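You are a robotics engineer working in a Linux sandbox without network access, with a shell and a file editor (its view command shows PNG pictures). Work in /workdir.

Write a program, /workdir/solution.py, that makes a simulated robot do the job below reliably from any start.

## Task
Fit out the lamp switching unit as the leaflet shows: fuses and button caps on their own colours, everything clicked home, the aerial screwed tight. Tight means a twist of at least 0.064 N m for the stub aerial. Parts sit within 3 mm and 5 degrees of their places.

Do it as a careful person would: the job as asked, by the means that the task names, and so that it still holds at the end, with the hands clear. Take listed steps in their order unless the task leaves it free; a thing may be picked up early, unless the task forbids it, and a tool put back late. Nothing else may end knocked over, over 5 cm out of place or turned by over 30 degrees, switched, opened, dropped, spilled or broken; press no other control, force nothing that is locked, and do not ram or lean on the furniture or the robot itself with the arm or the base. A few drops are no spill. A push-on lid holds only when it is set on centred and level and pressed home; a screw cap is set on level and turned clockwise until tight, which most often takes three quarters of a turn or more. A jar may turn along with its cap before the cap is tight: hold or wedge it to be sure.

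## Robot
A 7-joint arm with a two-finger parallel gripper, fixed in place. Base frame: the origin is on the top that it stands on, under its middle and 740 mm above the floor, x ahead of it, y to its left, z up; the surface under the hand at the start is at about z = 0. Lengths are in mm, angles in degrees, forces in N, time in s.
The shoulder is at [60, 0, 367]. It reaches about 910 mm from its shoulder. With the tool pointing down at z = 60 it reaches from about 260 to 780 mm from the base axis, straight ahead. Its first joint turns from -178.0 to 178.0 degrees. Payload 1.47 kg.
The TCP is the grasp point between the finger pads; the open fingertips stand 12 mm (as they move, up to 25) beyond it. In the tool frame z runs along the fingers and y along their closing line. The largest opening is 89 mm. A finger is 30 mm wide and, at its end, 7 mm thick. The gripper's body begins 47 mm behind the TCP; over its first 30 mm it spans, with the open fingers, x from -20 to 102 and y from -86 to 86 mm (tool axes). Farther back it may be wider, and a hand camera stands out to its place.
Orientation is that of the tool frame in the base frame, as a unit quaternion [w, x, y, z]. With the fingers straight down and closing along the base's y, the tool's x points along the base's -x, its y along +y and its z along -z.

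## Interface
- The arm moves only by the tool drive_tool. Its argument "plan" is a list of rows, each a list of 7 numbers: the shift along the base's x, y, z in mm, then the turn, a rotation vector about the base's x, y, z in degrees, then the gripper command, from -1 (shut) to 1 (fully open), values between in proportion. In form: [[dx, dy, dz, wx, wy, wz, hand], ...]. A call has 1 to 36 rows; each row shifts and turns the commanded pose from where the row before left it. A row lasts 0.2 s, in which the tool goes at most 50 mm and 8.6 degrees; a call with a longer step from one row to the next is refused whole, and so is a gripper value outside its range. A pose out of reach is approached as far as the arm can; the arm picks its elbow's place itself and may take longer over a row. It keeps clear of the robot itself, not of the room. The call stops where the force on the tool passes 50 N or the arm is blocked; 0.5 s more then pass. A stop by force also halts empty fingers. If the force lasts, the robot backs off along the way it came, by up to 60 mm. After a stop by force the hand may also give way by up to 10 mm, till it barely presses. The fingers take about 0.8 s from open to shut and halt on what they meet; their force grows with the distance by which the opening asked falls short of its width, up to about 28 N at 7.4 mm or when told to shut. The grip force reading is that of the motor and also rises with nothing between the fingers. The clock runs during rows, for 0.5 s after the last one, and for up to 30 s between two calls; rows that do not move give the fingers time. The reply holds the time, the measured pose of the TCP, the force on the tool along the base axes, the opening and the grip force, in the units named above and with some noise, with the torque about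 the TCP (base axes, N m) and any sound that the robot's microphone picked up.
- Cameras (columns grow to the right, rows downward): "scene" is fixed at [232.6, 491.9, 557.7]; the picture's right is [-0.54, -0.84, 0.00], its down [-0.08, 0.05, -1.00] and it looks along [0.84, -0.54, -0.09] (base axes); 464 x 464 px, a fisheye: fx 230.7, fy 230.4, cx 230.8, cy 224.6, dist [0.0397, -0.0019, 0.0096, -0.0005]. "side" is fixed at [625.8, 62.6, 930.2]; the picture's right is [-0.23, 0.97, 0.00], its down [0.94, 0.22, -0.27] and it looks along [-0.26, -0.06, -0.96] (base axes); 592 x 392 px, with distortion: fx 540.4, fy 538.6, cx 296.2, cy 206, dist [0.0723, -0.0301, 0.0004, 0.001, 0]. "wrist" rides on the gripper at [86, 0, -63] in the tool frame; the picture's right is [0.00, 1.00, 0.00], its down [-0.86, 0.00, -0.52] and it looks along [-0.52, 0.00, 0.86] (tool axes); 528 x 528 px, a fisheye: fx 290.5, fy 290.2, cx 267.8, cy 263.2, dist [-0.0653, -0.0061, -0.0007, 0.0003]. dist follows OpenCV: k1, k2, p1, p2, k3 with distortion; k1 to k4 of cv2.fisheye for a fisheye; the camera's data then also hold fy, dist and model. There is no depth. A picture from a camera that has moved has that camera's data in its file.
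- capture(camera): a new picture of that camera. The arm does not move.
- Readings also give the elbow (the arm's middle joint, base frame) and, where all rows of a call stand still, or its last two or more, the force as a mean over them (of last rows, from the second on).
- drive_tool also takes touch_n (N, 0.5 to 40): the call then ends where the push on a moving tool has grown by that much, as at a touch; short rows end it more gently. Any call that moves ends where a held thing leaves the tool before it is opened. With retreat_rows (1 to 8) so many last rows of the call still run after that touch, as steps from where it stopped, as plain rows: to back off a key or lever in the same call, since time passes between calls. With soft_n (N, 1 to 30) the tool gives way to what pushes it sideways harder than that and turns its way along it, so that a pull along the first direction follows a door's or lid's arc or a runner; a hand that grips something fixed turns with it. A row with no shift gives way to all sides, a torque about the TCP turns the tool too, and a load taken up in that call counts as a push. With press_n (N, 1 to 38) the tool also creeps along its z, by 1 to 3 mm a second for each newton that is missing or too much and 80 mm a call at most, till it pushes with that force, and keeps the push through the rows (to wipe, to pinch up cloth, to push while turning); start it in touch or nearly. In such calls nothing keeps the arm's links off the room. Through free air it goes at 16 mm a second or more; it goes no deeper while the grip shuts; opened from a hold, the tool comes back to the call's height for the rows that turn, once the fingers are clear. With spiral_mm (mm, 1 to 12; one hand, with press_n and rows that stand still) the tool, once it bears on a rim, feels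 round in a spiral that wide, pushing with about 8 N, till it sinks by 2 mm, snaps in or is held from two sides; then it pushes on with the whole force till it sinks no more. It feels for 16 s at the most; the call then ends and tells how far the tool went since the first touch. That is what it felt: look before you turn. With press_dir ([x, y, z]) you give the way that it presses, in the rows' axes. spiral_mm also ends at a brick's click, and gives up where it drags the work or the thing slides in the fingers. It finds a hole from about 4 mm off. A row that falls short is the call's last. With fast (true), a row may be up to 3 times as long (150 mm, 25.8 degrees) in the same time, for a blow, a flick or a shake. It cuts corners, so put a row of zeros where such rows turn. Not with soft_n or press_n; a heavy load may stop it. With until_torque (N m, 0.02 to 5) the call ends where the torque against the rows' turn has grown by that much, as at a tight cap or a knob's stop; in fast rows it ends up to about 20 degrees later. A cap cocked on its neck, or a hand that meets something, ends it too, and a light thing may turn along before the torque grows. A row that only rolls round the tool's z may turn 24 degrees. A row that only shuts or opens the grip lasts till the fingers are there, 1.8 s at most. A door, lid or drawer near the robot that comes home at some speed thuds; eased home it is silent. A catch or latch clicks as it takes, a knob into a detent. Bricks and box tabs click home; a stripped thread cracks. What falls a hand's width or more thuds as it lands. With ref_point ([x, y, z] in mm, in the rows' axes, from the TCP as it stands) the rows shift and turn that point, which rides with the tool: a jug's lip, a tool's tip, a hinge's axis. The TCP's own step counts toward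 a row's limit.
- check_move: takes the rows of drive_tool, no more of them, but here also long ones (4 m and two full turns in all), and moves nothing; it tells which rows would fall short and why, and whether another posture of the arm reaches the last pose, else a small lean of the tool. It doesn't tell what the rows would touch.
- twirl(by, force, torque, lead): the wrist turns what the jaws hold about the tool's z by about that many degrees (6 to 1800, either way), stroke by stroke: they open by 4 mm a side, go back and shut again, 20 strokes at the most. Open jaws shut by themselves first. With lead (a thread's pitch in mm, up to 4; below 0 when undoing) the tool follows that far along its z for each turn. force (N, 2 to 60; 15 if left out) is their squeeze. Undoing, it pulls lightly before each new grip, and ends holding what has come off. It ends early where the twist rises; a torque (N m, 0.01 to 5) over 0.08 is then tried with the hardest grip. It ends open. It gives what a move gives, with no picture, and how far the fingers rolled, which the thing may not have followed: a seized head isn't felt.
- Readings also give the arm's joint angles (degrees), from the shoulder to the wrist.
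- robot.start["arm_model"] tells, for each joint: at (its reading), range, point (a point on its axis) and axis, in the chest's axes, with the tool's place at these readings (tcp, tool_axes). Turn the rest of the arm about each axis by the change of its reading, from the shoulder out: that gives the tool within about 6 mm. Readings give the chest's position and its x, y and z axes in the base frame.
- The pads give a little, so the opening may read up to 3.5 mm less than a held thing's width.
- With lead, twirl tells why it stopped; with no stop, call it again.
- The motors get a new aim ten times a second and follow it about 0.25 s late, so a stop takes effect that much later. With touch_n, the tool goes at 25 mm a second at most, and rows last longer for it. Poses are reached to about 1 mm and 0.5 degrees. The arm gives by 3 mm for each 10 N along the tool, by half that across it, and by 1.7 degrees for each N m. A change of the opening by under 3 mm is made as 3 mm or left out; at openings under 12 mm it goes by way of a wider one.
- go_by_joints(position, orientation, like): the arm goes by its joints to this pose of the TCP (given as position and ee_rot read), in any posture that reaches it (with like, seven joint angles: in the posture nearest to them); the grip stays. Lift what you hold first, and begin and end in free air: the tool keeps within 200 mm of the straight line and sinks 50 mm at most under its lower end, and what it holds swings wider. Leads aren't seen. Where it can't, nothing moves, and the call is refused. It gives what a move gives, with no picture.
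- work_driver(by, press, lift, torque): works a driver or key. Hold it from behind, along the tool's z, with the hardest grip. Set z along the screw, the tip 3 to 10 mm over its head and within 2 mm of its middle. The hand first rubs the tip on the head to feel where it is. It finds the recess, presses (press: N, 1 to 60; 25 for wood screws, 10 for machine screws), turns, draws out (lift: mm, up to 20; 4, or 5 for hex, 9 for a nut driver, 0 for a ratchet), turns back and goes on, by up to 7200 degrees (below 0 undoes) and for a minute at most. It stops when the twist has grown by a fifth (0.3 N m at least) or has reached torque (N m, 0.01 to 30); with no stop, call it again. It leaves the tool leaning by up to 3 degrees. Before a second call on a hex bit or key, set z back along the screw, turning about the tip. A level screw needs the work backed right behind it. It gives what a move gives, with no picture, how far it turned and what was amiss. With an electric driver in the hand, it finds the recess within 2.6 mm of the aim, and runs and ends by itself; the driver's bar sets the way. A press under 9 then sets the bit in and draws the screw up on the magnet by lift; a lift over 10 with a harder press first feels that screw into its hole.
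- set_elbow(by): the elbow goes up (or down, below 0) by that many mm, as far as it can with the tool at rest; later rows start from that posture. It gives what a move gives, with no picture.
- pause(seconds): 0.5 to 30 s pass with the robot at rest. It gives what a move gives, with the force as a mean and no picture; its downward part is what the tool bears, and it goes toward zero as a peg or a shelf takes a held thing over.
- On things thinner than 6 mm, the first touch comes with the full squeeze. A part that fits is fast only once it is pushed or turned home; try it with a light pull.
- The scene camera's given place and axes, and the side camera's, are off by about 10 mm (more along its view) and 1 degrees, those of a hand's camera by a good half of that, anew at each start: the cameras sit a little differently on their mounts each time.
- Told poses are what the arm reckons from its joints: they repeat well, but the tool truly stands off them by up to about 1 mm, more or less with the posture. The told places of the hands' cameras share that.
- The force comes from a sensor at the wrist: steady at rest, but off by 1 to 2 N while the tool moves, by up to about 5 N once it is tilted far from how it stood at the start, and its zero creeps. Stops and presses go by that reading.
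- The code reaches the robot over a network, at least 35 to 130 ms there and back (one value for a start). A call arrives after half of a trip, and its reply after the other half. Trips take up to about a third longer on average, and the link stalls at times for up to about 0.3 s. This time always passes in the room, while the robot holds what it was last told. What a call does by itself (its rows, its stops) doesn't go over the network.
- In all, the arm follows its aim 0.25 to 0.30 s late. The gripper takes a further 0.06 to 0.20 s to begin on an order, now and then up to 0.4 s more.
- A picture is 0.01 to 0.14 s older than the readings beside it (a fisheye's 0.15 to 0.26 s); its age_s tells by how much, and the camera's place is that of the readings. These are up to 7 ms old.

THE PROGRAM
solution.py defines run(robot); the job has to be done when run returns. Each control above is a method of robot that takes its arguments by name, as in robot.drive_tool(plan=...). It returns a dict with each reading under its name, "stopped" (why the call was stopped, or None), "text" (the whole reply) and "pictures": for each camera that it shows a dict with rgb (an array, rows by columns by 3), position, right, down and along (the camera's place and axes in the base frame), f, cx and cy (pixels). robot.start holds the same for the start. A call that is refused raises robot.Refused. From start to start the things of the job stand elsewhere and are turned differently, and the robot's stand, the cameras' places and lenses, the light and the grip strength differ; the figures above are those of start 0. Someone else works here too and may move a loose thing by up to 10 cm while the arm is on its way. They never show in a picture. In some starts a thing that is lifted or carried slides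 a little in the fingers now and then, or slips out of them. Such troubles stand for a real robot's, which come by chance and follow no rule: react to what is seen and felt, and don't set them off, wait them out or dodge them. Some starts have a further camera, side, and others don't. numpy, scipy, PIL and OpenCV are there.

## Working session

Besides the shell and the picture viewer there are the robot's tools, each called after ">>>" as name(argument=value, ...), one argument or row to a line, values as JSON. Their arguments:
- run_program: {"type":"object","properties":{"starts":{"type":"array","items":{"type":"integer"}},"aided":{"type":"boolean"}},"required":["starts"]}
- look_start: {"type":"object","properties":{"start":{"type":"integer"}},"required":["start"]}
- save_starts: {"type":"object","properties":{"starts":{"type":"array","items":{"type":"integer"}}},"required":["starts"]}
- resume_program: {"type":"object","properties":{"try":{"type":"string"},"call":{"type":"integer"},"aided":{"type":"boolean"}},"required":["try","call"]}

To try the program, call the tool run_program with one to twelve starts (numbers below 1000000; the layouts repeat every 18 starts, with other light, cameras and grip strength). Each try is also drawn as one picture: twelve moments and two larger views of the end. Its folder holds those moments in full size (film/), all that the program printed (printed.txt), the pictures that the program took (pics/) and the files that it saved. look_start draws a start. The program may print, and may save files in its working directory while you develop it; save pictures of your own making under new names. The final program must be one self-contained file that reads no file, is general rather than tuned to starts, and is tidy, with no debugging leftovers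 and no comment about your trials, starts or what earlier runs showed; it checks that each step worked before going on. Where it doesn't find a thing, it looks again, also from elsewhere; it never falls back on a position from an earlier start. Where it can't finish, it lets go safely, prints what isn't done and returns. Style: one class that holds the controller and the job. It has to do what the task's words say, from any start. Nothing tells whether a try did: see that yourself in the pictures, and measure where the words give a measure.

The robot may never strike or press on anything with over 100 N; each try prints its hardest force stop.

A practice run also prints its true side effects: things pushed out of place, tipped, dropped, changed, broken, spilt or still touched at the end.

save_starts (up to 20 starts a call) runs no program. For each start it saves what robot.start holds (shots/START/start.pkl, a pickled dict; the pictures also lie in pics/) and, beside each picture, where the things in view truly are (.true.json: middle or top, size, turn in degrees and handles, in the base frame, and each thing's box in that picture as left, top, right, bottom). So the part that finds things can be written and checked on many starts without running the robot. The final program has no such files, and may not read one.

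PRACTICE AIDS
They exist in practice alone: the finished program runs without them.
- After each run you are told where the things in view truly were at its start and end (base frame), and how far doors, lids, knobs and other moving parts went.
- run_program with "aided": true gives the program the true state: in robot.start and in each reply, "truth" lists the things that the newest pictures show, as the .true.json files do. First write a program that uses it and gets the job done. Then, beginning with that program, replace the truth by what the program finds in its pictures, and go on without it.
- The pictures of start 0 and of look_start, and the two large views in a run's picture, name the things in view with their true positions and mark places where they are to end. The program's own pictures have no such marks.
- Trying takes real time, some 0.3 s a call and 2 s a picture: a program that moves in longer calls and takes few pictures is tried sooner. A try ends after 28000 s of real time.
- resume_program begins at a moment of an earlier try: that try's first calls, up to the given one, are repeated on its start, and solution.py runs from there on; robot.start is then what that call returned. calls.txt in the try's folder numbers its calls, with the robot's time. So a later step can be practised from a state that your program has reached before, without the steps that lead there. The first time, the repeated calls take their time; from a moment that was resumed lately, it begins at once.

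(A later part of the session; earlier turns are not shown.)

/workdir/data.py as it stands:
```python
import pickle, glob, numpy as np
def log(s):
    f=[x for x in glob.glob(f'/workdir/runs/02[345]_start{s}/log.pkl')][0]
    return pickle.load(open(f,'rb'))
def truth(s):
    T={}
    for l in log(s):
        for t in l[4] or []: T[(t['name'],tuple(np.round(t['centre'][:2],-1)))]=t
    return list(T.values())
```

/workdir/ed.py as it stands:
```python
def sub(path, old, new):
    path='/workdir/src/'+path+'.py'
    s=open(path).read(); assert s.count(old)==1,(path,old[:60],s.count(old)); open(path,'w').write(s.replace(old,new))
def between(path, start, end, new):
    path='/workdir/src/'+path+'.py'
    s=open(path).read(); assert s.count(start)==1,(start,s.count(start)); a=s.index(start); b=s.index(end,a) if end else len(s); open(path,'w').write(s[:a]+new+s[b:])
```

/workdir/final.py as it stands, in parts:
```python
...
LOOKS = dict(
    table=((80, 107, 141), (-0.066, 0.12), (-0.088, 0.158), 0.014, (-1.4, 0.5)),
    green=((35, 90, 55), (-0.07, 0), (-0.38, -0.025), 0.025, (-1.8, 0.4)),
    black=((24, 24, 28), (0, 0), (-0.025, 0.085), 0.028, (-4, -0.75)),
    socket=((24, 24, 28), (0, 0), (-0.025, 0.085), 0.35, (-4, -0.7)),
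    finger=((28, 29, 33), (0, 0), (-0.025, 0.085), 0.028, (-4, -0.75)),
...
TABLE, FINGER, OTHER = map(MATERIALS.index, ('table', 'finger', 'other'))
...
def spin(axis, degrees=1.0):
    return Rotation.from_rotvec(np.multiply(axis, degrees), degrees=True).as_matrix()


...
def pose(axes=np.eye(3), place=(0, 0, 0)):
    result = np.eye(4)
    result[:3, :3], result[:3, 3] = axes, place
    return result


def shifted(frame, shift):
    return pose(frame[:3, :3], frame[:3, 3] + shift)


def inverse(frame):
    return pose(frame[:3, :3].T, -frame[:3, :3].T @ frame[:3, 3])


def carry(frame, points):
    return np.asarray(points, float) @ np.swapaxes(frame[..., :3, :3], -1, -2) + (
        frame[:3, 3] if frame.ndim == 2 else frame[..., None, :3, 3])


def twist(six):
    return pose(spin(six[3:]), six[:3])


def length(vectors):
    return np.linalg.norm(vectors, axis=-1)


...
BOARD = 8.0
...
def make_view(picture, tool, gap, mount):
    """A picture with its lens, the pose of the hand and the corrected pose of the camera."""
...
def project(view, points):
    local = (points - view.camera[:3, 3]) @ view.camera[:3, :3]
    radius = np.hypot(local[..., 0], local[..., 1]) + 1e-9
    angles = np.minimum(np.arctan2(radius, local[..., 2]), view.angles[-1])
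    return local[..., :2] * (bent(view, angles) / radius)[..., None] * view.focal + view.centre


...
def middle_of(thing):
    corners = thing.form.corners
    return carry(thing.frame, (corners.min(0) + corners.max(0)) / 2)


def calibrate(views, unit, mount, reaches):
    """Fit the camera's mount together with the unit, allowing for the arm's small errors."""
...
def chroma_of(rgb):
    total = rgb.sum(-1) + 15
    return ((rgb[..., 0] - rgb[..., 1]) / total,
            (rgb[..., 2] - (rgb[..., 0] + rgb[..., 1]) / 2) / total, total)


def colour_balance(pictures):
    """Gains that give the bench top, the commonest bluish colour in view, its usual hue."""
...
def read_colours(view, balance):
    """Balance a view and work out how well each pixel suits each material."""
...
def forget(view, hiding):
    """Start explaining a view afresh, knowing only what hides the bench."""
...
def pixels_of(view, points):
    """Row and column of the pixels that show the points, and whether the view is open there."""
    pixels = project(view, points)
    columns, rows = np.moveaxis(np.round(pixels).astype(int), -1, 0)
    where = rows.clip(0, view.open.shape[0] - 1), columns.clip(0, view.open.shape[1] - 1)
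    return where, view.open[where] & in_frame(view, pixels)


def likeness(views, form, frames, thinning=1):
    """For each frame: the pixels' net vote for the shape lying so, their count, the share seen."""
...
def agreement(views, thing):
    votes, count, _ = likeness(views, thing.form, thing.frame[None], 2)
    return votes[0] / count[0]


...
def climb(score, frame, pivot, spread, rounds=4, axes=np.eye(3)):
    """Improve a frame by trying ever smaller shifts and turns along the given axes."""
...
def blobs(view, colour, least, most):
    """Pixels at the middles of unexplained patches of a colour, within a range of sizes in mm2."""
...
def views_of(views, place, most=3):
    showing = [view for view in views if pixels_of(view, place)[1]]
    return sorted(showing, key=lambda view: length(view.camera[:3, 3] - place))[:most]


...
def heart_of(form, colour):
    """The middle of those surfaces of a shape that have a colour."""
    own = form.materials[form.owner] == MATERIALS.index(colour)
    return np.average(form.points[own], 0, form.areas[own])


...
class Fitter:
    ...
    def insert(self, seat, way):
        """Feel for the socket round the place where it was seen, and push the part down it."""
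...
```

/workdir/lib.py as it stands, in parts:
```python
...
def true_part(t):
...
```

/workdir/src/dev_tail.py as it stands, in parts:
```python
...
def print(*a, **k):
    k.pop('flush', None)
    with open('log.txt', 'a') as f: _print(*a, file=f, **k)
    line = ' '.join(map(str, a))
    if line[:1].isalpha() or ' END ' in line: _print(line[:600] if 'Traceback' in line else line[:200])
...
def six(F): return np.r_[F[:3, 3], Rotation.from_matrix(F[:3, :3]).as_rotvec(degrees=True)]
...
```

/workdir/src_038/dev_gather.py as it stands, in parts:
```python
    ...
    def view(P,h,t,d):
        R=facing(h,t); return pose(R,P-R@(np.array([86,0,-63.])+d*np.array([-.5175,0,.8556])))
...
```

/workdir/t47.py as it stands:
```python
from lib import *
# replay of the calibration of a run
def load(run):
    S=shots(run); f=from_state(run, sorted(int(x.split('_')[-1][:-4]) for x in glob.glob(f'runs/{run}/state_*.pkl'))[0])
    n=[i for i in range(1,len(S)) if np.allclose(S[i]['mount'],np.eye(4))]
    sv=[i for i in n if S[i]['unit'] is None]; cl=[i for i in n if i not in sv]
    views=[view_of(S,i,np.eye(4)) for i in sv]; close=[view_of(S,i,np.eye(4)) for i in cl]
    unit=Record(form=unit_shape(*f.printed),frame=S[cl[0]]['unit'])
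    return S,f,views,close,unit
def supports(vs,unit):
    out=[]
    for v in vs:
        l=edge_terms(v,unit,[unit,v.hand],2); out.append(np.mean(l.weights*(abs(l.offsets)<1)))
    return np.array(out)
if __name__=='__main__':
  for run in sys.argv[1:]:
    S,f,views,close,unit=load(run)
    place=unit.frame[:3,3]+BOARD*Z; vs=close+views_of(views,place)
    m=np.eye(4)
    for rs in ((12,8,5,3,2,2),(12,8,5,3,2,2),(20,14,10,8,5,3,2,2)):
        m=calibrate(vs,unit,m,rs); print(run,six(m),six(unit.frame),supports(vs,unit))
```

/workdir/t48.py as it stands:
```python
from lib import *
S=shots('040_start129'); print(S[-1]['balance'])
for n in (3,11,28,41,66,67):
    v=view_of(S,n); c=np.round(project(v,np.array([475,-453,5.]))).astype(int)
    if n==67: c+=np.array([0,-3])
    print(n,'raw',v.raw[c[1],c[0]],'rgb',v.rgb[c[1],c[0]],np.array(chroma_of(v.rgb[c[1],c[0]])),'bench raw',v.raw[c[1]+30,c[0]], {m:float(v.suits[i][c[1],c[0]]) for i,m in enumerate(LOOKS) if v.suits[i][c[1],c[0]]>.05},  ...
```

```bash
cd /workdir && grep -n -i -B6 -A10 "force\|stopped" runs/040_start141/log.txt | grep -v REFUSED | cut -c1-420 | head -70; grep -n -B4 -A3 "did not close" runs/040_start1{41,38,28}/log.txt | cut -c1-600
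```

```text
64-      in: tool-mouth [ 0.2  1.  -6.7] unit z 0.1 fast True
65-      pic38 unit True sup0.82 agree0.51 [-0.3  0.3 -0. ] -0.06
66-#302 t458/525 gauge pic38 blue cap rise 0.1 fast True ['0.90*0.93', '0.90*0.93', '0.89*0.93', '0.89*0.93'] []
67-      pic39 stock: blurel[195.9 106.5  10.5] up[0. 1. 0.] m0.37 s0.95 | oracap[264.  100.3   6.5] up[-0.  0.  1.] m0.58 s0.91 | whicap[188.7  30.4   6.5] up[-0. -0.  1.] m0.69 s0.78
68-#306 t463/530 FOUND whicap[188.7  30.4   6.5] up[-0. -0.  1.] m0.69 s0.78  []
69-#309 t468/537 pick pic40 whicap[188.6  30.    6.5] up[-0. -0.  1.] m0.62 s0.71 direct tot4.3 [201.  31.  30.] h5 t-30 gap32 q [  9.   2.   0. 164.   4.  44.   2.]
70:   #319 drive_tool stopped in row 2: the force on the tool passed its limit at 50 N (the readings are from after the stop); the commanded pose is now the measured one
71-      trace [-0.9 -0.  3.8]g31.7F[-0. 0. -0.] [0.4 0.5 3.8]g31.7F[-0. -0. -0.] [0.4 0.4 3.8]g31.7F[-0. 0. -0.] [0.3 -0.9 3.9]g31.7F[0. 0. -0.] [-0.1 -0.7 -1.1]g31.7F[-0. -0. -0.] [-0.2 0.2 0.7]g31.7F[-0. 0. -0.] [-0.2 0.3 0.7]g31.7F[-0. -0. -0.] [0.6 0.3 1.7]g31.7F[-0. -0. -0.] [2. 0.5 3.8]g0.0F[1. -0. 6.] [1.9 0.5 3.9]g31.9F[-0. -0. -0.]
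72-white cap: the fingers did not close on it
73-      pic41 unit True sup0.81 agree0.56 [ 0.1 -0.4 -0.4] 0.06
74-#324 t491/554 follow unit True [ 403.2 -196.8  103.8]
75-      pic42 stock: blurel[196.8 106.   10.5] up[-0.  1.  0.] m0.38 s0.78 | oracap[264.8  99.6   6.5] up[0. 0. 1.] m0.60 s0.90 | whicap[182.9  29.3   6.5] up[-0. -0.  1.] m0.67 s0.76
76-#328 t497/561 FOUND whicap[182.9  29.3   6.5] up[-0. -0.  1.] m0.67 s0.76  []
77-#331 t502/568 pick pic43 whicap[181.9  29.4   6.5] up[-0. -0.  1.] m0.57 s0.70 direct tot4.4 [193.  35.  30.] h25 t-30 gap32 q [ 16.   1.   3. 165.  -4.  44.  -2.]
78-      trace [-0.3 -0.4 4.2]g31.9F[-0. -0. -0.] [-0.3 -0.4 4.2]g31.9F[-0. -0. -0.] [0.8 0.7 4. ]g31.9F[-0. -0. -0.] [-0.3 -0.6 3.2]g31.9F[0. 0. -0.] [0. -0.6 -1.4]g31.9F[0. -0. 0.] [-0.4 0.6 0.7]g31.9F[0. -0. -0.] [0. -0.5 0.7]g31.9F[-0. -0. -0.] [-0.1 0.4 0.6]g31.9F[-0. -0. -0.] [-0.1 0.4 0.6]g0.0F[-0. -0. -0.] [-0.1 0.4 0.6]g31.9F[-0. 0. 0.]
79-white cap: the fingers did not close on it
80-      pic44 unit True sup0.83 agree0.55 [ 0.1  0.  -0.1] -0.00
--
181-      in: tool-mouth [ 0.1 -0.1 -3.9] unit z -0.4 fast False
182-      pic87 unit True sup0.76 agree0.33 [0.1 0.4 0.2] -0.12
183-#747 t1106/1260 gauge pic87 brass aerial rise 3.9 fast False ['0.52*0.66', '0.52*0.67', '0.63*0.72', '0.65*0.71', '0.61*0.62'] []
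184-      pic88 unit True sup0.86 agree0.43 [-0.6 -0.5 -0.2] 0.14
185-#752 t1112/1267 gauge pic88 brass aerial rise 4.7 fast False ['0.79*0.55', '0.81*0.56', '0.81*0.56', '0.81*0.56', '0.81*0.56'] []
186-   #757 twirl fingers rolled: 1110.0 | strokes: 7
187:   #758 twirl fingers rolled: 320.0 | strokes: 4 | stopped: the twist at the wrist rose to the torque asked for
188:   #759 twirl fingers rolled: 2.0 | strokes: 2 | stopped: the twist at the wrist rose to the torque asked for
189-      pic89 unit True sup0.79 agree0.38 [ 0.7 -0.8 -0.1] -0.11
190-#762 t1235/1498 gauge pic89 brass aerial rise 1.1 fast True ['0.70*0.58', '0.68*0.58', '0.69*0.58', '0.59*0.55', '0.56*0.56'] []
191-#763 t1237/1501 END [('f', 0.4), ('f', 0.3), ('f', 0.1), ('c', 0.1), ('c', -0.3), ('c', -0.1), ('r', -0.2), ('r', -0.1), ('r', -0.0), ('r', 0.2), ('a', 1.1)] MB 527 cpu 92
runs/040_start141/log.txt-68-#306 t463/530 FOUND whicap[188.7  30.4   6.5] up[-0. -0.  1.] m0.69 s0.78  []
runs/040_start141/log.txt-69-#309 t468/537 pick pic40 whicap[188.6  30.    6.5] up[-0. -0.  1.] m0.62 s0.71 direct tot4.3 [201.  31.  30.] h5 t-30 gap32 q [  9.   2.   0. 164.   4.  44.   2.]
runs/040_start141/log.txt-70-   #319 drive_tool stopped in row 2: the force on the tool passed its limit at 50 N (the readings are from after the stop); the commanded pose is now the measured one
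runs/040_start141/log.txt-71-      trace [-0.9 -0.  3.8]g31.7F[-0. 0. -0.] [0.4 0.5 3.8]g31.7F[-0. -0. -0.] [0.4 0.4 3.8]g31.7F[-0. 0. -0.] [0.3 -0.9 3.9]g31.7F[0. 0. -0.] [-0.1 -0.7 -1.1]g31.7F[-0. -0. -0.] [-0.2 0.2 0.7]g31.7F[-0. 0. -0.] [-0.2 0.3 0.7]g31.7F[-0. -0. -0.] [0.6 0.3 1.7]g31.7F[-0. -0. -0.] [2. 0.5 3.8]g0.0F[1. -0. 6.] [1.9 0.5 3.9]g31.9F[-0. -0. -0.]
runs/040_start141/log.txt:72:white cap: the fingers did not close on it
runs/040_start141/log.txt-73-      pic41 unit True sup0.81 agree0.56 [ 0.1 -0.4 -0.4] 0.06
runs/040_start141/log.txt-74-#324 t491/554 follow unit True [ 403.2 -196.8  103.8]
runs/040_start141/log.txt-75-      pic42 stock: blurel[196.8 106.   10.5] up[-0.  1.  0.] m0.38 s0.78 | oracap[264.8  99.6   6.5] up[0. 0. 1.] m0.60 s0.90 | whicap[182.9  29.3   6.5] up[-0. -0.  1.] m0.67 s0.76
runs/040_start141/log.txt-76-#328 t497/561 FOUND whicap[182.9  29.3   6.5] up[-0. -0.  1.] m0.67 s0.76  []
runs/040_start141/log.txt-77-#331 t502/568 pick pic43 whicap[181.9  29.4   6.5] up[-0. -0.  1.] m0.57 s0.70 direct tot4.4 [193.  35.  30.] h25 t-30 gap32 q [ 16.   1.   3. 165.  -4.  44.  -2.]
runs/040_start141/log.txt-78-      trace [-0.3 -0.4 4.2]g31.9F[-0. -0. -0.] [-0.3 -0.4 4.2]g31.9F[-0. -0. -0.] [0.8 0.7 4. ]g31.9F[-0. -0. -0.] [-0.3 -0.6 3.2]g31.9F[0. 0. -0.] [0. -0.6 -1.4]g31.9F[0. -0. 0.] [-0.4 0.6 0.7]g31.9F[0. -0. -0.] [0. -0.5 0.7]g31.9F[-0. -0. -0.] [-0.1 0.4 0.6]g31.9F[-0. -0. -0.] [-0.1 0.4 0.6]g0.0F[-0. -0. -0.] [-0.1 0.4 0.6]g31.9F[-0. 0. 0.]
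runs/040_start141/log.txt:79:white cap: the fingers did not close on it
runs/040_start141/log.txt-80-      pic44 unit True sup0.83 agree0.55 [ 0.1  0.  -0.1] -0.00
runs/040_start141/log.txt-81-#346 t526/585 follow unit True [ 403.2 -196.7  103.8]
runs/040_start141/log.txt-82-      pic45 stock: blurel[196.5 106.4  10.5] up[0. 1. 0.] m0.44 s0.85 | whicap[268.3  -7.2   6.5] up[-0.  0.  1.] m0.72 s0.89 | oracap[264.7 100.9   6.5] up[-0. -0.  1.] m0.62 s0.87
--
runs/040_start138/log.txt-40-      pic28 stock: yelfus[ 270.4 -409.7    2.6] up[-0.  1.  0.] m0.46 s0.70 | redrad[ 188.5 -359.1   11.3] up[-1.  -0.   0.3] m0.24 s0.38
runs/040_start138/log.txt-41-#199 t312/353 FOUND yelfus[ 270.4 -409.7    2.6] up[-0.  1.  0.] m0.46 s0.70  []
runs/040_start138/log.txt-42-#204 t321/362 pick pic29 yelfus[ 270.9 -410.     2.6] up[-0.  1.  0.] m0.58 s0.69 direct tot4.2 [ 260. -429.   25.] h61 t59 gap31 q [ -85.   67.    2.   62.   30.  102. -152.]
runs/040_start138/log.txt-43-      trace [-0.4 0.3 3.9]g31.2F[1. -0. 0.] [0.3 -0.2 3.8]g31.2F[1. 0. 0.] [0.4 -0.3 3.8]g31.2F[1. 0. 1.] [0.4 -0.3 3.9]g31.2F[1. 0. 1.] [-0.3 -0.6 0.3]g31.2F[0. 0. 1.] [0.4 0.7 0.1]g31.2F[1. 0. 1.] [-0. -0.4 0. ]g31.2F[0. 0. 1.] [-0.4 -0.6 1.1]g31.2F[1. 0. 0.] [-0.4 -0.6 1.1]g0.0F[1. 0. 0.] [-0.4 -0.6 1. ]g30.8F[1. 0. 1.]
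runs/040_start138/log.txt:44:yellow fuse: the fingers did not close on it
runs/040_start138/log.txt-45-      pic30 unit True sup0.80 agree0.57 [ 0.5 -0.1 -0.2] 0.04
runs/040_start138/log.txt-46-#219 t346/380 follow unit True [ 353.7 -257.2  -46.8]
runs/040_start138/log.txt-47-      pic31 stock: yelfus[ 253.3 -349.2    2.6] up[-0.  1. -0.] m0.65 s0.75 | redrad[ 200.5 -350.7   11.3] up[1.  0.  0.3] m0.21 s0.15
--
runs/040_start128/log.txt-99-      pic51 stock: blurel[353.3  96.5  10.5] up[ 0.  1. -0.] m0.31 s0.62
runs/040_start128/log.txt-100-#440 t671/737 FOUND blurel[353.2  97.   10.5] up[ 0.  1. -0.] m0.37 s0.88  []
runs/040_start128/log.txt-101-#444 t679/748 pick pic53 blurel[352.9  96.4  10.5] up[ 0.  1. -0.] m0.19 s0.57 CARRY tot1.7 [353.  96.  26.] h51 t0 gap40 q [ 15.   6.   3. 162.  -1.  13. -31.]
runs/040_start128/log.txt-102-      trace [-0.6 0.3 3.3]g39.6F[-0. -0. 0.] [0.3 -0.2 4.4]g39.6F[-0. -0. -0.] [0.3 -0.2 4.4]g39.6F[-0. -0. -0.] [-0.6 0.1 3.3]g39.6F[-0. -0. -0.] [-0.3 0.5 -1.5]g39.6F[-0. -0. 0.] [-0.6 0.5 -0.6]g39.6F[-0. -0. -0.] [0.7 0.1 -0.7]g39.6F[-0. 0. 0.] [0. -0.9 -0.7]g39.6F[-0. 0. 0.] [0. -0.9 -0.7]g0.0F[-0. -0. -0.] [0. -0.9 -0.8]g40.0F[-0. -0. -0.]
runs/040_start128/log.txt:103:blue relay: the fingers did not close on it
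runs/040_start128/log.txt-104-      pic54 unit True sup0.80 agree0.55 [-0.3  0.6  0.4] 0.08
runs/040_start128/log.txt-105-#460 t705/768 follow unit True [ 351.8 -266.6 -130.4]
runs/040_start128/log.txt-106-      pic55 stock: blurel[322.   10.8  10.5] up[0. 1. 0.] m0.45 s0.60 | blurel[272.5 -98.5  10.5] up[-0.  1.  0.] m0.34 s0.69 | blurel[217.5  -5.   10.5] up[0. 1. 0.] m0.35 s0.77
```

>>> save_starts(
  starts=[2000,2001,2002,2003,2004,2005,2006,2007,2008,2009,2010,2011,2012,2013,2014,2015,2016,2017,2018,2019],
)

```text
shots/2000: start.pkl, pics/000_scene.true.json, pics/000_wrist.true.json, pics/000_side.true.json
shots/2001: start.pkl, pics/000_scene.true.json, pics/000_wrist.true.json, pics/000_side.true.json
shots/2002: start.pkl, pics/000_scene.true.json, pics/000_wrist.true.json, pics/000_side.true.json
shots/2003: start.pkl, pics/000_scene.true.json, pics/000_wrist.true.json, pics/000_side.true.json
shots/2004: start.pkl, pics/000_scene.true.json, pics/000_wrist.true.json, pics/000_side.true.json
shots/2005: start.pkl, pics/000_scene.true.json, pics/000_wrist.true.json, pics/000_side.true.json
shots/2006: start.pkl, pics/000_scene.true.json, pics/000_wrist.true.json, pics/000_side.true.json
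shots/2007: start.pkl, pics/000_scene.true.json, pics/000_wrist.true.json, pics/000_side.true.json
shots/2008: start.pkl, pics/000_scene.true.json, pics/000_wrist.true.json, pics/000_side.true.json
shots/2009: start.pkl, pics/000_scene.true.json, pics/000_wrist.true.json, pics/000_side.true.json
shots/2010: start.pkl, pics/000_scene.true.json, pics/000_wrist.true.json, pics/000_side.true.json
shots/2011: start.pkl, pics/000_scene.true.json, pics/000_wrist.true.json, pics/000_side.true.json
shots/2012: start.pkl, pics/000_scene.true.json, pics/000_wrist.true.json, pics/000_side.true.json
shots/2013: start.pkl, pics/000_scene.true.json, pics/000_wrist.true.json, pics/000_side.true.json
shots/2014: start.pkl, pics/000_scene.true.json, pics/000_wrist.true.json, pics/000_side.true.json
shots/2015: start.pkl, pics/000_scene.true.json, pics/000_wrist.true.json, pics/000_side.true.json
shots/2016: start.pkl, pics/000_scene.true.json, pics/000_wrist.true.json, pics/000_side.true.json
shots/2017: start.pkl, pics/000_scene.true.json, pics/000_wrist.true.json, pics/000_side.true.json
shots/2018: start.pkl, pics/000_scene.true.json, pics/000_wrist.true.json, pics/000_side.true.json
shots/2019: start.pkl, pics/000_scene.true.json, pics/000_wrist.true.json, pics/000_side.true.json
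```

```bash
cd /workdir && cat ed.py; python - <<'EOF'
import pickle,json
s=pickle.load(open('shots/2000/start.pkl','rb')); print(s.keys()); p=s['pictures']['wrist']; print({k:v for k,v in p.items() if k!='rgb'})
print(open('shots/2000/pics/000_wrist.true.json').read()[:700])
EOF
```

```text
def sub(path, old, new):
    path='/workdir/src/'+path+'.py'
    s=open(path).read(); assert s.count(old)==1,(path,old[:60],s.count(old)); open(path,'w').write(s.replace(old,new))
def between(path, start, end, new):
    path='/workdir/src/'+path+'.py'
    s=open(path).read(); assert s.count(start)==1,(start,s.count(start)); a=s.index(start); b=s.index(end,a) if end else len(s); open(path,'w').write(s[:a]+new+s[b:])
dict_keys(['stopped', 'text', 'time_s', 'position', 'ee_rot', 'wrist_force', 'moment', 'finger_gap', 'gripper_force', 'joint angles', 'elbow', 'chest position', 'chest axes', 'pictures', 'arm_model'])
{'position': array([ 328.3, -223.2,  298.8]), 'right': array([-0.001 ,  1.    , -0.0014]), 'down': array([0.8558, 0.0016, 0.5173]), 'along': array([ 5.173e-01, -7.000e-04, -8.558e-01]), 'f': 290.5, 'cx': 267.8, 'cy': 263.2, 'fy': 290.2, 'dist': array([-0.0653, -0.0061, -0.0007,  0.0003]), 'model': 'fisheye', 'age_s': 0.221}
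{"time_s": 0.0, "things": [{"name": "lamp switching unit", "centre": [352.0, -267.0, 11.0], "size": [280.0, 160.0, 22.0], "yaw": -130.0, "tilt": 0, "foot_top_z": [0.0, 22.0], "box": [86, 11, 378, 252]}, {"name": "relay", "centre": [354.0, 97.0, 11.0], "size": [28.0, 21.0, 35.0], "yaw": -40.0, "tilt": 90, "foot_top_z": [0.0, 21.0], "box": [490, 144, 522, 188]}, {"name": "relay", "centre": [274.0, -98.0, 11.0], "size": [28.0, 21.0, 35.0], "yaw": -170.0, "tilt": 90, "foot_top_z": [0.0, 21.0], "box": [369, 46, 421, 89]}, {"name": "relay", "centre": [219.0, -4.0, 11.0], "size": [28.0, 21.0, 35.0], "yaw": 35.0, "tilt": 90, "foot_top_z": [0.0, 21.0], "box": [428, 22, 488, 82]}, {"name": "purple fus
```

>>> save_starts(
  starts=[2020,2021,2022,2023,2024,2025,2026,2027,2028,2029,2030,2031,2032,2033,2034,2035,2036,2037,2038,2039],
)

```text
shots/2020: start.pkl, pics/000_scene.true.json, pics/000_wrist.true.json, pics/000_side.true.json
shots/2021: start.pkl, pics/000_scene.true.json, pics/000_wrist.true.json, pics/000_side.true.json
shots/2022: start.pkl, pics/000_scene.true.json, pics/000_wrist.true.json, pics/000_side.true.json
shots/2023: start.pkl, pics/000_scene.true.json, pics/000_wrist.true.json, pics/000_side.true.json
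shots/2024: start.pkl, pics/000_scene.true.json, pics/000_wrist.true.json, pics/000_side.true.json
shots/2025: start.pkl, pics/000_scene.true.json, pics/000_wrist.true.json, pics/000_side.true.json
shots/2026: start.pkl, pics/000_scene.true.json, pics/000_wrist.true.json, pics/000_side.true.json
shots/2027: start.pkl, pics/000_scene.true.json, pics/000_wrist.true.json, pics/000_side.true.json
shots/2028: start.pkl, pics/000_scene.true.json, pics/000_wrist.true.json, pics/000_side.true.json
shots/2029: start.pkl, pics/000_scene.true.json, pics/000_wrist.true.json, pics/000_side.true.json
shots/2030: start.pkl, pics/000_scene.true.json, pics/000_wrist.true.json, pics/000_side.true.json
shots/2031: start.pkl, pics/000_scene.true.json, pics/000_wrist.true.json, pics/000_side.true.json
shots/2032: start.pkl, pics/000_scene.true.json, pics/000_wrist.true.json, pics/000_side.true.json
shots/2033: start.pkl, pics/000_scene.true.json, pics/000_wrist.true.json, pics/000_side.true.json
shots/2034: start.pkl, pics/000_scene.true.json, pics/000_wrist.true.json, pics/000_side.true.json
shots/2035: start.pkl, pics/000_scene.true.json, pics/000_wrist.true.json, pics/000_side.true.json
shots/2036: start.pkl, pics/000_scene.true.json, pics/000_wrist.true.json, pics/000_side.true.json
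shots/2037: start.pkl, pics/000_scene.true.json, pics/000_wrist.true.json, pics/000_side.true.json
shots/2038: start.pkl, pics/000_scene.true.json, pics/000_wrist.true.json, pics/000_side.true.json
shots/2039: start.pkl, pics/000_scene.true.json, pics/000_wrist.true.json, pics/000_side.true.json
```

>>> save_starts(
  starts=[2040,2041,2042,2043,2044,2045,2046,2047,2048,2049,2050,2051,2052,2053,2054,2055,2056,2057,2058,2059],
)

```text
shots/2040: start.pkl, pics/000_scene.true.json, pics/000_wrist.true.json, pics/000_side.true.json
shots/2041: start.pkl, pics/000_scene.true.json, pics/000_wrist.true.json, pics/000_side.true.json
shots/2042: start.pkl, pics/000_scene.true.json, pics/000_wrist.true.json, pics/000_side.true.json
shots/2043: start.pkl, pics/000_scene.true.json, pics/000_wrist.true.json, pics/000_side.true.json
shots/2044: start.pkl, pics/000_scene.true.json, pics/000_wrist.true.json, pics/000_side.true.json
shots/2045: start.pkl, pics/000_scene.true.json, pics/000_wrist.true.json, pics/000_side.true.json
shots/2046: start.pkl, pics/000_scene.true.json, pics/000_wrist.true.json, pics/000_side.true.json
shots/2047: start.pkl, pics/000_scene.true.json, pics/000_wrist.true.json, pics/000_side.true.json
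shots/2048: start.pkl, pics/000_scene.true.json, pics/000_wrist.true.json, pics/000_side.true.json
shots/2049: start.pkl, pics/000_scene.true.json, pics/000_wrist.true.json, pics/000_side.true.json
shots/2050: start.pkl, pics/000_scene.true.json, pics/000_wrist.true.json, pics/000_side.true.json
shots/2051: start.pkl, pics/000_scene.true.json, pics/000_wrist.true.json, pics/000_side.true.json
shots/2052: start.pkl, pics/000_scene.true.json, pics/000_wrist.true.json, pics/000_side.true.json
shots/2053: start.pkl, pics/000_scene.true.json, pics/000_wrist.true.json, pics/000_side.true.json
shots/2054: start.pkl, pics/000_scene.true.json, pics/000_wrist.true.json, pics/000_side.true.json
shots/2055: start.pkl, pics/000_scene.true.json, pics/000_wrist.true.json, pics/000_side.true.json
shots/2056: start.pkl, pics/000_scene.true.json, pics/000_wrist.true.json, pics/000_side.true.json
shots/2057: start.pkl, pics/000_scene.true.json, pics/000_wrist.true.json, pics/000_side.true.json
shots/2058: start.pkl, pics/000_scene.true.json, pics/000_wrist.true.json, pics/000_side.true.json
shots/2059: start.pkl, pics/000_scene.true.json, pics/000_wrist.true.json, pics/000_side.true.json
```

>>> save_starts(
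  starts=[2060,2061,2062,2063,2064,2065,2066,2067,2068,2069,2070,2071,2072,2073,2074,2075,2076,2077,2078,2079],
)

```text
shots/2060: start.pkl, pics/000_scene.true.json, pics/000_wrist.true.json, pics/000_side.true.json
shots/2061: start.pkl, pics/000_scene.true.json, pics/000_wrist.true.json, pics/000_side.true.json
shots/2062: start.pkl, pics/000_scene.true.json, pics/000_wrist.true.json, pics/000_side.true.json
shots/2063: start.pkl, pics/000_scene.true.json, pics/000_wrist.true.json, pics/000_side.true.json
shots/2064: start.pkl, pics/000_scene.true.json, pics/000_wrist.true.json, pics/000_side.true.json
shots/2065: start.pkl, pics/000_scene.true.json, pics/000_wrist.true.json, pics/000_side.true.json
shots/2066: start.pkl, pics/000_scene.true.json, pics/000_wrist.true.json, pics/000_side.true.json
shots/2067: start.pkl, pics/000_scene.true.json, pics/000_wrist.true.json, pics/000_side.true.json
shots/2068: start.pkl, pics/000_scene.true.json, pics/000_wrist.true.json, pics/000_side.true.json
shots/2069: start.pkl, pics/000_scene.true.json, pics/000_wrist.true.json, pics/000_side.true.json
shots/2070: start.pkl, pics/000_scene.true.json, pics/000_wrist.true.json, pics/000_side.true.json
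shots/2071: start.pkl, pics/000_scene.true.json, pics/000_wrist.true.json, pics/000_side.true.json
shots/2072: start.pkl, pics/000_scene.true.json, pics/000_wrist.true.json, pics/000_side.true.json
shots/2073: start.pkl, pics/000_scene.true.json, pics/000_wrist.true.json, pics/000_side.true.json
shots/2074: start.pkl, pics/000_scene.true.json, pics/000_wrist.true.json, pics/000_side.true.json
shots/2075: start.pkl, pics/000_scene.true.json, pics/000_wrist.true.json, pics/000_side.true.json
shots/2076: start.pkl, pics/000_scene.true.json, pics/000_wrist.true.json, pics/000_side.true.json
shots/2077: start.pkl, pics/000_scene.true.json, pics/000_wrist.true.json, pics/000_side.true.json
shots/2078: start.pkl, pics/000_scene.true.json, pics/000_wrist.true.json, pics/000_side.true.json
shots/2079: start.pkl, pics/000_scene.true.json, pics/000_wrist.true.json, pics/000_side.true.json
```

>>> save_starts(
  starts=[2080,2081,2082,2083,2084,2085,2086,2087,2088,2089,2090,2091,2092,2093,2094,2095,2096,2097,2098,2099],
)

```text
shots/2080: start.pkl, pics/000_scene.true.json, pics/000_wrist.true.json, pics/000_side.true.json
shots/2081: start.pkl, pics/000_scene.true.json, pics/000_wrist.true.json, pics/000_side.true.json
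shots/2082: start.pkl, pics/000_scene.true.json, pics/000_wrist.true.json, pics/000_side.true.json
shots/2083: start.pkl, pics/000_scene.true.json, pics/000_wrist.true.json, pics/000_side.true.json
shots/2084: start.pkl, pics/000_scene.true.json, pics/000_wrist.true.json, pics/000_side.true.json
shots/2085: start.pkl, pics/000_scene.true.json, pics/000_wrist.true.json, pics/000_side.true.json
shots/2086: start.pkl, pics/000_scene.true.json, pics/000_wrist.true.json, pics/000_side.true.json
shots/2087: start.pkl, pics/000_scene.true.json, pics/000_wrist.true.json, pics/000_side.true.json
shots/2088: start.pkl, pics/000_scene.true.json, pics/000_wrist.true.json, pics/000_side.true.json
shots/2089: start.pkl, pics/000_scene.true.json, pics/000_wrist.true.json, pics/000_side.true.json
shots/2090: start.pkl, pics/000_scene.true.json, pics/000_wrist.true.json, pics/000_side.true.json
shots/2091: start.pkl, pics/000_scene.true.json, pics/000_wrist.true.json, pics/000_side.true.json
shots/2092: start.pkl, pics/000_scene.true.json, pics/000_wrist.true.json, pics/000_side.true.json
shots/2093: start.pkl, pics/000_scene.true.json, pics/000_wrist.true.json, pics/000_side.true.json
shots/2094: start.pkl, pics/000_scene.true.json, pics/000_wrist.true.json, pics/000_side.true.json
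shots/2095: start.pkl, pics/000_scene.true.json, pics/000_wrist.true.json, pics/000_side.true.json
shots/2096: start.pkl, pics/000_scene.true.json, pics/000_wrist.true.json, pics/000_side.true.json
shots/2097: start.pkl, pics/000_scene.true.json, pics/000_wrist.true.json, pics/000_side.true.json
shots/2098: start.pkl, pics/000_scene.true.json, pics/000_wrist.true.json, pics/000_side.true.json
shots/2099: start.pkl, pics/000_scene.true.json, pics/000_wrist.true.json, pics/000_side.true.json
```

```bash
cd /workdir && cat > t49.py <<'EOF'
from lib import *
# colour recognition over saved starts
def start_view(n):
    s=pickle.load(open(f'shots/{n}/start.pkl','rb')); w,x,y,z=s['ee_rot']
    tool=pose(Rotation.from_quat([x,y,z,w]).as_matrix(),s['position'])
    v=make_view(s['pictures']['wrist'],tool,s['finger_gap'],np.eye(4))
    bal=colour_balance([v.raw]); read_colours(v,bal); forget(v,[])
    return v,bal,json.load(open(f'shots/{n}/pics/000_wrist.true.json'))['things']
if __name__=='__main__':
  out=[]
  for n in sorted(int(x) for x in os.listdir('shots')):
    v,bal,T=start_view(n); row=[]
    bench=np.median(v.raw[v.floor>.5],0)
    for t in T:
        p=true_part(t) if 'unit' not in t['name'] and 'leaflet' not in t['name'] else None
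        if p is None: continue
        c=middle_of(p); d=length(c-v.camera[:3,3]); px=project(v,c)
        if d>470 or not pixels_of(v,c+np.array([[20,0,0],[-20,0,0],[0,20,0],[0,-20,0]]))[1].all() or length(px-v.centre)>235: continue
        sc=lambda F: likeness([v],p.form,F,2)[0]
        best=max((climb(sc,shifted(p.frame,np.array([a,b,0.])),(p.form.corners.min(0)+p.form.corners.max(0))/2,[3,3,0,0,0,1],4) for a in (-7,0,7) for b in (-7,0,7)),key=itemgetter(0))
        p.frame=best[1]; m=agreement([v],p)
        px=project(v,carry(p.frame,heart_of(p.form,p.colour)))
        b=blobs(v,p.colour,20,1800); seeded=len(b) and length(b-px).min()<12
        out.append((n,p.colour+' '+p.kind,m,bool(seeded),d,px,bench,bal))
  pickle.dump(out,open(sys.argv[1],'wb'))
  for k in sorted({o[1] for o in out}):
    m=np.array([o[2] for o in out if o[1]==k]); s=np.array([o[3] for o in out if o[1]==k])
    print(f'{k:14s} n{len(m)} seeded {s.mean():.2f} m pct',np.percentile(m,[2,10,25,50,90]),'bad',[(o[0],round(o[2],2)) for o in out if o[1]==k and (o[2]<.17 or not o[3])][:12])
EOF
time python t49.py tmp/col0.pkl
```

```text
blue cap       n56 seeded 1.00 m pct [0.58 0.62 0.69 0.72 0.74] bad []
blue relay     n140 seeded 1.00 m pct [0.27 0.33 0.37 0.44 0.51] bad [(2069, np.float64(0.06))]
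brass aerial   n29 seeded 1.00 m pct [0.35 0.39 0.43 0.47 0.52] bad []
orange cap     n61 seeded 1.00 m pct [0.3  0.42 0.49 0.59 0.65] bad []
purple fuse    n24 seeded 1.00 m pct [0.24 0.26 0.28 0.33 0.48] bad []
red fuse       n25 seeded 1.00 m pct [0.32 0.35 0.36 0.4  0.53] bad []
red radio      n24 seeded 1.00 m pct [0.18 0.22 0.27 0.32 0.45] bad [(2037, np.float64(0.15))]
white cap      n45 seeded 1.00 m pct [0.66 0.68 0.71 0.72 0.74] bad []
yellow fuse    n34 seeded 1.00 m pct [0.33 0.42 0.45 0.52 0.6 ] bad []
real	1m4.543s
user	1m16.865s
sys	0m0.352s
```

```bash
cd /workdir && python - <<'EOF'
import pickle,numpy as np
o=pickle.load(open('tmp/col0.pkl','rb')); d={x[0]:(x[6],x[7]) for x in o}
b=np.array([v[0] for v in d.values()]); g=np.array([v[1] for v in d.values()])
print(np.percentile(b[:,2],[0,5,25,50,75,95,100])); print(np.percentile(g,[0,5,50,95,100],axis=0).round(2))
print(sorted([(int(v[0][2]),k) for k,v in d.items()])[-8:], sorted([(int(v[0][2]),k) for k,v in d.items()])[:8])
print([x[:6] for x in o if x[0]==2069])
EOF
python - <<'EOF'
import sys; sys.path.insert(0,'/workdir')
from ed import *
between('d_find','def read_colours(view, balance):','def forget(view','''def hue_misses(rgb):
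    """How far colours lie from each material's stretch of chroma, in squared scatters."""
    (red, blue, _), misses = chroma_of(rgb), []
    for _, (a, b), (c, d), scatter, _ in LOOKS.values():
        share = np.clip(((red - a) * (c - a) + (blue - b) * (d - b))
                        / ((c - a) ** 2 + (d - b) ** 2), 0, 1)
        misses.append(((red - a - share * (c - a)) ** 2 + (blue - b - share * (d - b)) ** 2)
                      / scatter ** 2)
    return np.array(misses)


def read_colours(view, balance):
    """Balance a view and work out how well each pixel suits each material.

    Where red alone or blue alone is overexposed, it may in truth be stronger than it shows.
    """
    view.rgb = view.raw * balance
    smooth = cv2.GaussianBlur(view.rgb, (0, 0), 0.7)
    misses, total = hue_misses(smooth), chroma_of(smooth)[2]
    bright = cv2.dilate(view.raw, np.ones((3, 3))) > 242
    burnt = bright & ~bright[..., ::-1]
    where = burnt.any(-1)
    for excess in (0.12, 0.3, 0.6, 1):
        gain = 1 + excess * burnt[where] * (1 - smooth[where][:, ::-1] / 270)
        misses[:, where] = np.minimum(misses[:, where], hue_misses(smooth[where] * gain))
    bench = total[misses[TABLE] < 2]
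    level = float(np.median(bench)) if len(bench) > 3000 else 343.0
    view.rgb *= 343 / level
    light = np.log(total / level)
    view.suits = np.array([np.exp(-0.5 * (miss + ((light - light.clip(*look[4])) / 0.2) ** 2))
                           for miss, look in zip(misses, LOOKS.values())], np.float16)
    view.floor = view.suits[TABLE]


''')
EOF
python t48.py
```

```text
[103. 117. 128. 140. 153. 179. 193.]
[[0.86 0.98 0.93]
 [0.96 0.99 0.97]
 [1.   1.   1.  ]
 [1.04 1.01 1.05]
 [1.08 1.02 1.12]]
[(177, 2092), (179, 2), (179, 10), (179, 2042), (183, 2077), (188, 8), (192, 2030), (193, 2024)] [(103, 2059), (109, 2078), (114, 20), (115, 2003), (115, 2041), (115, 2052), (117, 2025), (117, 2085)]
[(2069, 'blue relay', np.float64(0.056866180958353565), True, np.float64(451.0425478821261), array([382.32968141, 313.64728349])), (2069, 'blue cap', np.float64(0.708049461460948), True, np.float64(401.6717316416479), array([412.94505907, 240.63532163]))]
[0.98 1.01 1.02]
3 raw [234 214  21] rgb [155.51 146.82  14.57] [  0.03  -0.41 331.9 ] bench raw [121 156 203] {'yellow': 0.99072265625, 'brass': 0.99951171875} max [255 255 255]
11 raw [255 251  90] rgb [166.35 169.04  61.32] [ -0.01  -0.26 411.7 ] bench raw [128 163 210] {'yellow': 0.59033203125, 'brass': 0.83251953125} max [255 255 255]
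28 raw [255 254 254] rgb [178.66 183.72 185.86] [ -0.01   0.01 563.23] bench raw [147 180 229] {'white': 0.947265625, 'grey': 0.95654296875, 'metal': 0.97216796875, 'rack': 0.9501953125} max [255 255 255]
41 raw [254 255 196] rgb [173.8  180.13 140.06] [ -0.01  -0.07 508.99] bench raw [145 177 224] {'orange': 0.20947265625, 'yellow': 0.250732421875, 'brass': 0.9130859375} max [255 255 255]
66 raw [240 193  34] rgb [163.62 135.83  24.21] [  0.08  -0.37 338.66] bench raw [ 92 115 152] {'yellow': 0.64599609375, 'brass': 0.5068359375} max [255 255 255]
67 raw [254 255  33] rgb [156.49 162.18  21.23] [ -0.02  -0.39 354.9 ] bench raw [139 179 230] {'yellow': 0.54052734375, 'brass': 0.471435546875} max [255 255 255]
```

```bash
cd /workdir && python - <<'EOF'
from ed import *
sub('d_find','for excess in (0.12, 0.3, 0.6, 1):','for excess in np.geomspace(0.1, 1, 7):')
s=open('t49.py').read()
s=s.replace("    bal=colour_balance","    G=float(os.environ.get('G',0))\n    if G: v.raw=(v.raw*(G/np.median(v.raw[100:350,120:400,2]))).clip(0,255).astype(np.uint8)\n    bal=colour_balance")
s=s.replace("round(o[2],2)","round(float(o[2]),2)")
open('t49.py','w').write(s)
EOF
mkdir -p tmp/old && cp src_038/d_find.py src/d_old.py
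(G=215 PARTS="a_geom b_models c_edges d_old" python t49.py tmp/c1.pkl > tmp/o1.txt &  G=215 python t49.py tmp/c2.pkl > tmp/o2.txt; wait); cut -c1-170 tmp/o1.txt; echo; cut -c1-170 tmp/o2.txt
```

```text
blue cap       n56 seeded 1.00 m pct [0.3  0.42 0.53 0.62 0.72] bad []
blue relay     n140 seeded 0.99 m pct [-0.13  0.06  0.18  0.26  0.42] bad [(1, 0.06), (3, 0.15), (8, 0.16), (11, -0.18), (19, -0.14), (2000, 0.14), (2005, -0.13), (2005, 
brass aerial   n29 seeded 1.00 m pct [0.31 0.34 0.37 0.42 0.51] bad []
orange cap     n61 seeded 1.00 m pct [-0.02  0.01  0.06  0.13  0.38] bad [(1, -0.02), (8, 0.11), (11, 0.12), (12, 0.09), (20, 0.05), (21, 0.02), (37, 0.0), (2005, 0.07), 
purple fuse    n24 seeded 1.00 m pct [0.08 0.1  0.19 0.25 0.4 ] bad [(8, 0.08), (2000, 0.09), (2060, 0.16), (2067, 0.09), (2080, 0.11)]
red fuse       n25 seeded 1.00 m pct [0.32 0.34 0.36 0.4  0.54] bad []
red radio      n24 seeded 1.00 m pct [0.18 0.22 0.27 0.33 0.45] bad [(2037, 0.15)]
white cap      n45 seeded 1.00 m pct [0.29 0.55 0.62 0.71 0.74] bad []
yellow fuse    n34 seeded 1.00 m pct [-0.02  0.06  0.11  0.15  0.34] bad [(4, 0.08), (5, 0.01), (32, 0.11), (36, 0.13), (50, 0.12), (2009, -0.06), (2014, 0.12), (2016, 0.

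blue cap       n56 seeded 1.00 m pct [0.66 0.72 0.73 0.74 0.75] bad []
blue relay     n140 seeded 0.99 m pct [0.04 0.4  0.47 0.56 0.65] bad [(19, 0.17), (2005, -0.16), (2017, 0.01), (2069, 0.05), (2071, 0.34), (2084, -0.03)]
brass aerial   n29 seeded 1.00 m pct [0.35 0.37 0.42 0.44 0.52] bad []
orange cap     n61 seeded 1.00 m pct [0.28 0.58 0.63 0.66 0.7 ] bad []
purple fuse    n24 seeded 1.00 m pct [0.28 0.3  0.33 0.38 0.57] bad []
red fuse       n25 seeded 1.00 m pct [0.35 0.4  0.43 0.49 0.59] bad []
red radio      n24 seeded 1.00 m pct [0.18 0.23 0.3  0.35 0.46] bad [(2037, 0.15)]
white cap      n45 seeded 1.00 m pct [0.29 0.55 0.62 0.71 0.74] bad []
yellow fuse    n34 seeded 1.00 m pct [0.51 0.55 0.56 0.58 0.64] bad []
```

```bash
cd /workdir && rm src/d_old.py; (G=70 python t49.py tmp/c1.pkl > tmp/o1.txt & python t49.py tmp/c2.pkl > tmp/o2.txt; wait); cut -c1-170 tmp/o1.txt; echo; cut -c1-170 tmp/o2.txt
cat > t50.py <<'EOF'
from t47 import *
# calibration under synthetic extra mount errors
rng=np.random.default_rng(int(sys.argv[1]))
for run in sys.argv[2:]:
    S,f,views,close,unit=load(run)
    place=unit.frame[:3,3]+BOARD*Z; vs=close+views_of(views,place)
    m=np.eye(4)
    for _ in range(2): m=calibrate(vs,unit,m,(12,8,5,3,2,2))
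    base=supports(vs,unit); U=unit.frame; told=[v.told@m for v in vs]
    res=[]
    for trial in range(2):
        e=twist(rng.normal(size=6)*[6,6,6,.7,.7,.7]); u0=shifted(U,rng.normal(size=3)*[7,7,0])@pose(spin(Z,rng.normal()*1.5))
        for sched in ((12,8,5,3,2,2),(24,18,12,8,5,3,2,2)):
            for v,t in zip(vs,told): v.told=t@inverse(e); v.camera=v.told
            unit.frame=u0; mm=np.eye(4); r=[]
            for k in range(3):
                mm=calibrate(vs,unit,mm,sched); s=supports(vs,unit); r.append(f'{s[:len(close)].min():.2f}')
                if length((unit.frame-U)[:3,3])<1.5 and s[:len(close)].min()>base[:len(close)].min()-.05: break
            else: r.append('FAIL')
            res.append('>'.join(r))
    print(run,six(m).round(1),base,res,flush=True)
EOF
(python t50.py 1 040_start12{6,7,8,9} 040_start13{4,6,7,8} 040_start14{0,1} > tmp/o1.txt & python t50.py 2 038_start11{2,3,4,5,7} 038_start12{1,2,3,4,5} > tmp/o2.txt; wait); cat tmp/o1.txt tmp/o2.txt
```

```text
blue cap       n56 seeded 1.00 m pct [0.58 0.61 0.68 0.72 0.74] bad []
blue relay     n140 seeded 1.00 m pct [0.26 0.35 0.41 0.47 0.53] bad [(2069, 0.05)]
brass aerial   n29 seeded 1.00 m pct [0.37 0.44 0.47 0.51 0.58] bad []
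orange cap     n61 seeded 1.00 m pct [0.3  0.42 0.5  0.6  0.66] bad []
purple fuse    n24 seeded 1.00 m pct [0.25 0.28 0.3  0.35 0.49] bad []
red fuse       n25 seeded 1.00 m pct [0.35 0.38 0.4  0.42 0.54] bad []
red radio      n24 seeded 1.00 m pct [0.19 0.24 0.28 0.34 0.45] bad [(2037, 0.17)]
white cap      n45 seeded 1.00 m pct [0.66 0.68 0.7  0.72 0.74] bad []
yellow fuse    n34 seeded 1.00 m pct [0.32 0.41 0.44 0.53 0.6 ] bad []

blue cap       n56 seeded 1.00 m pct [0.58 0.62 0.69 0.72 0.74] bad []
blue relay     n140 seeded 1.00 m pct [0.27 0.34 0.38 0.44 0.51] bad [(2069, 0.06)]
brass aerial   n29 seeded 1.00 m pct [0.35 0.39 0.43 0.47 0.53] bad []
orange cap     n61 seeded 1.00 m pct [0.32 0.49 0.55 0.61 0.68] bad []
purple fuse    n24 seeded 1.00 m pct [0.24 0.26 0.28 0.33 0.48] bad []
red fuse       n25 seeded 1.00 m pct [0.32 0.35 0.36 0.4  0.53] bad []
red radio      n24 seeded 1.00 m pct [0.18 0.22 0.27 0.32 0.45] bad [(2037, 0.15)]
white cap      n45 seeded 1.00 m pct [0.67 0.69 0.71 0.73 0.74] bad []
yellow fuse    n34 seeded 1.00 m pct [0.33 0.42 0.45 0.52 0.6 ] bad []
040_start126 [-1.4  6.7  7.  -0.3 -0.7 -0.1] [0.86 0.89 0.79 0.77 0.72 0.6  0.7 ] ['0.27>0.77', '0.77', '0.78', '0.78']
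040_start127 [  1.3  -0.5 -13.8  -0.1   0.1   0.4] [0.83 0.84 0.73 0.81 0.72 0.73 0.77] ['0.73', '0.73', '0.04>0.73', '0.73']
040_start128 [-2.   1.1 -1.7  0.5 -0.2  0.6] [0.78 0.86 0.8  0.79 0.76 0.69 0.65] ['0.78', '0.78', '0.78', '0.78']
040_start129 [ 3.3  1.2  1.7 -0.1  0.  -0.2] [0.78 0.85 0.79 0.75 0.77 0.8  0.77] ['0.75', '0.74', '0.05>0.75', '0.74']
040_start134 [  2.9   3.5 -14.6  -0.2  -0.2  -0.1] [0.74 0.87 0.81 0.83 0.75 0.79 0.73] ['0.74', '0.74', '0.74', '0.73']
040_start136 [-1.5 -6.  -8.1 -0.1 -0.1  0.2] [0.78 0.81 0.84 0.69 0.74 0.75 0.76] ['0.69', '0.68', '0.69', '0.69']
040_start137 [ 1.6  5.7  4.5  0.7 -0.3  0.5] [0.8  0.84 0.79 0.9  0.76 0.68 0.58] ['0.06>0.08>0.05>FAIL', '0.79', '0.79', '0.79']
040_start138 [-2.4 -1.6  4.4 -0.   0.2 -0.2] [0.66 0.89 0.81 0.84 0.73 0.74 0.67] ['0.67', '0.67', '0.65', '0.65']
040_start140 [-1.3  0.4  2.2  0.2  0.1 -0.7] [0.84 0.87 0.83 0.77 0.8  0.76 0.73] ['0.77', '0.77', '0.77', '0.77']
040_start141 [ 2.   3.9  6.4  0.2 -0.3 -0. ] [0.89 0.82 0.84 0.83 0.74 0.74 0.57] ['0.83', '0.83', '0.05>0.84', '0.82']
038_start112 [-0.1  2.5 -4.  -0.   0.4  0.5] [0.42 0.77 0.77 0.81 0.72 0.72 0.68] ['0.41', '0.41', '0.41', '0.40']
038_start113 [-5.4  6.8  9.7 -0.   0.4 -0.1] [0.21 0.84 0.83 0.81 0.75 0.55 0.87 0.75 0.87 0.8  0.76 0.3  0.79] ['0.22', '0.21', '0.21', '0.21']
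038_start114 [-2.8  4.5  6.9  0.2 -0.1  0.1] [0.68 0.87 0.82 0.87 0.74 0.83 0.58] ['0.07>0.71', '0.68', '0.06>0.05>0.72', '0.69']
038_start115 [-6.6  1.6 -9.4  0.3 -0.5  0.6] [0.59 0.67 0.81 0.83 0.16 0.78 0.76  nan 0.25 0.78 0.56 0.84 0.75 0.71 0.56  nan 0.7  0.82 0.46 0.81 0.72 0.72 0.65] ['nan>nan>nan>FAIL', 'nan>nan>nan>FAIL', 'nan>nan>nan>FAIL', 'nan>nan>nan>FAIL']
038_start117 [-0.8 -0.5 -0.9 -0.2 -0.1  0.3] [0.64 0.79 0.76 0.81 0.78 0.73 0.72] ['0.64', '0.64', '0.65', '0.64']
038_start121 [ 1.2 -4.8  4.3  0.1 -0.4 -0.5] [0.42 0.85 0.81 0.85 0.82 0.82 0.6 ] ['0.40', '0.40', '0.05>0.42', '0.42']
038_start122 [ 4.9  0.4  4.4  0.   0.3 -0.5] [0.83 0.76 0.9  0.83 0.84 0.82 0.7 ] ['0.77', '0.77', '0.74', '0.77']
038_start123 [-0.5  0.3  3.4  0.  -0.3  0.1] [0.81 0.85 0.8  0.88 0.75 0.62 0.76] ['0.03>0.79', '0.80', '0.79', '0.79']
038_start124 [-6.9 -0.5 -1.9  0.3  1.   0.4] [0.79 0.88 0.8  0.83 0.82 0.88 0.72] ['0.79', '0.79', '0.79', '0.79']
038_start125 [ 0.1  2.9 15.   1.  -0.4  0.2] [0.81 0.82 0.86 0.88 0.73 0.59 0.58] ['0.81', '0.81', '0.81', '0.81']
numpy/_core/fromnumeric.py:3860: RuntimeWarning: Mean of empty slice.
  return _methods._mean(a, axis=axis, dtype=dtype,
numpy/_core/_methods.py:144: RuntimeWarning: invalid value encountered in scalar divide
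  ret = ret.dtype.type(ret / rcount)
```

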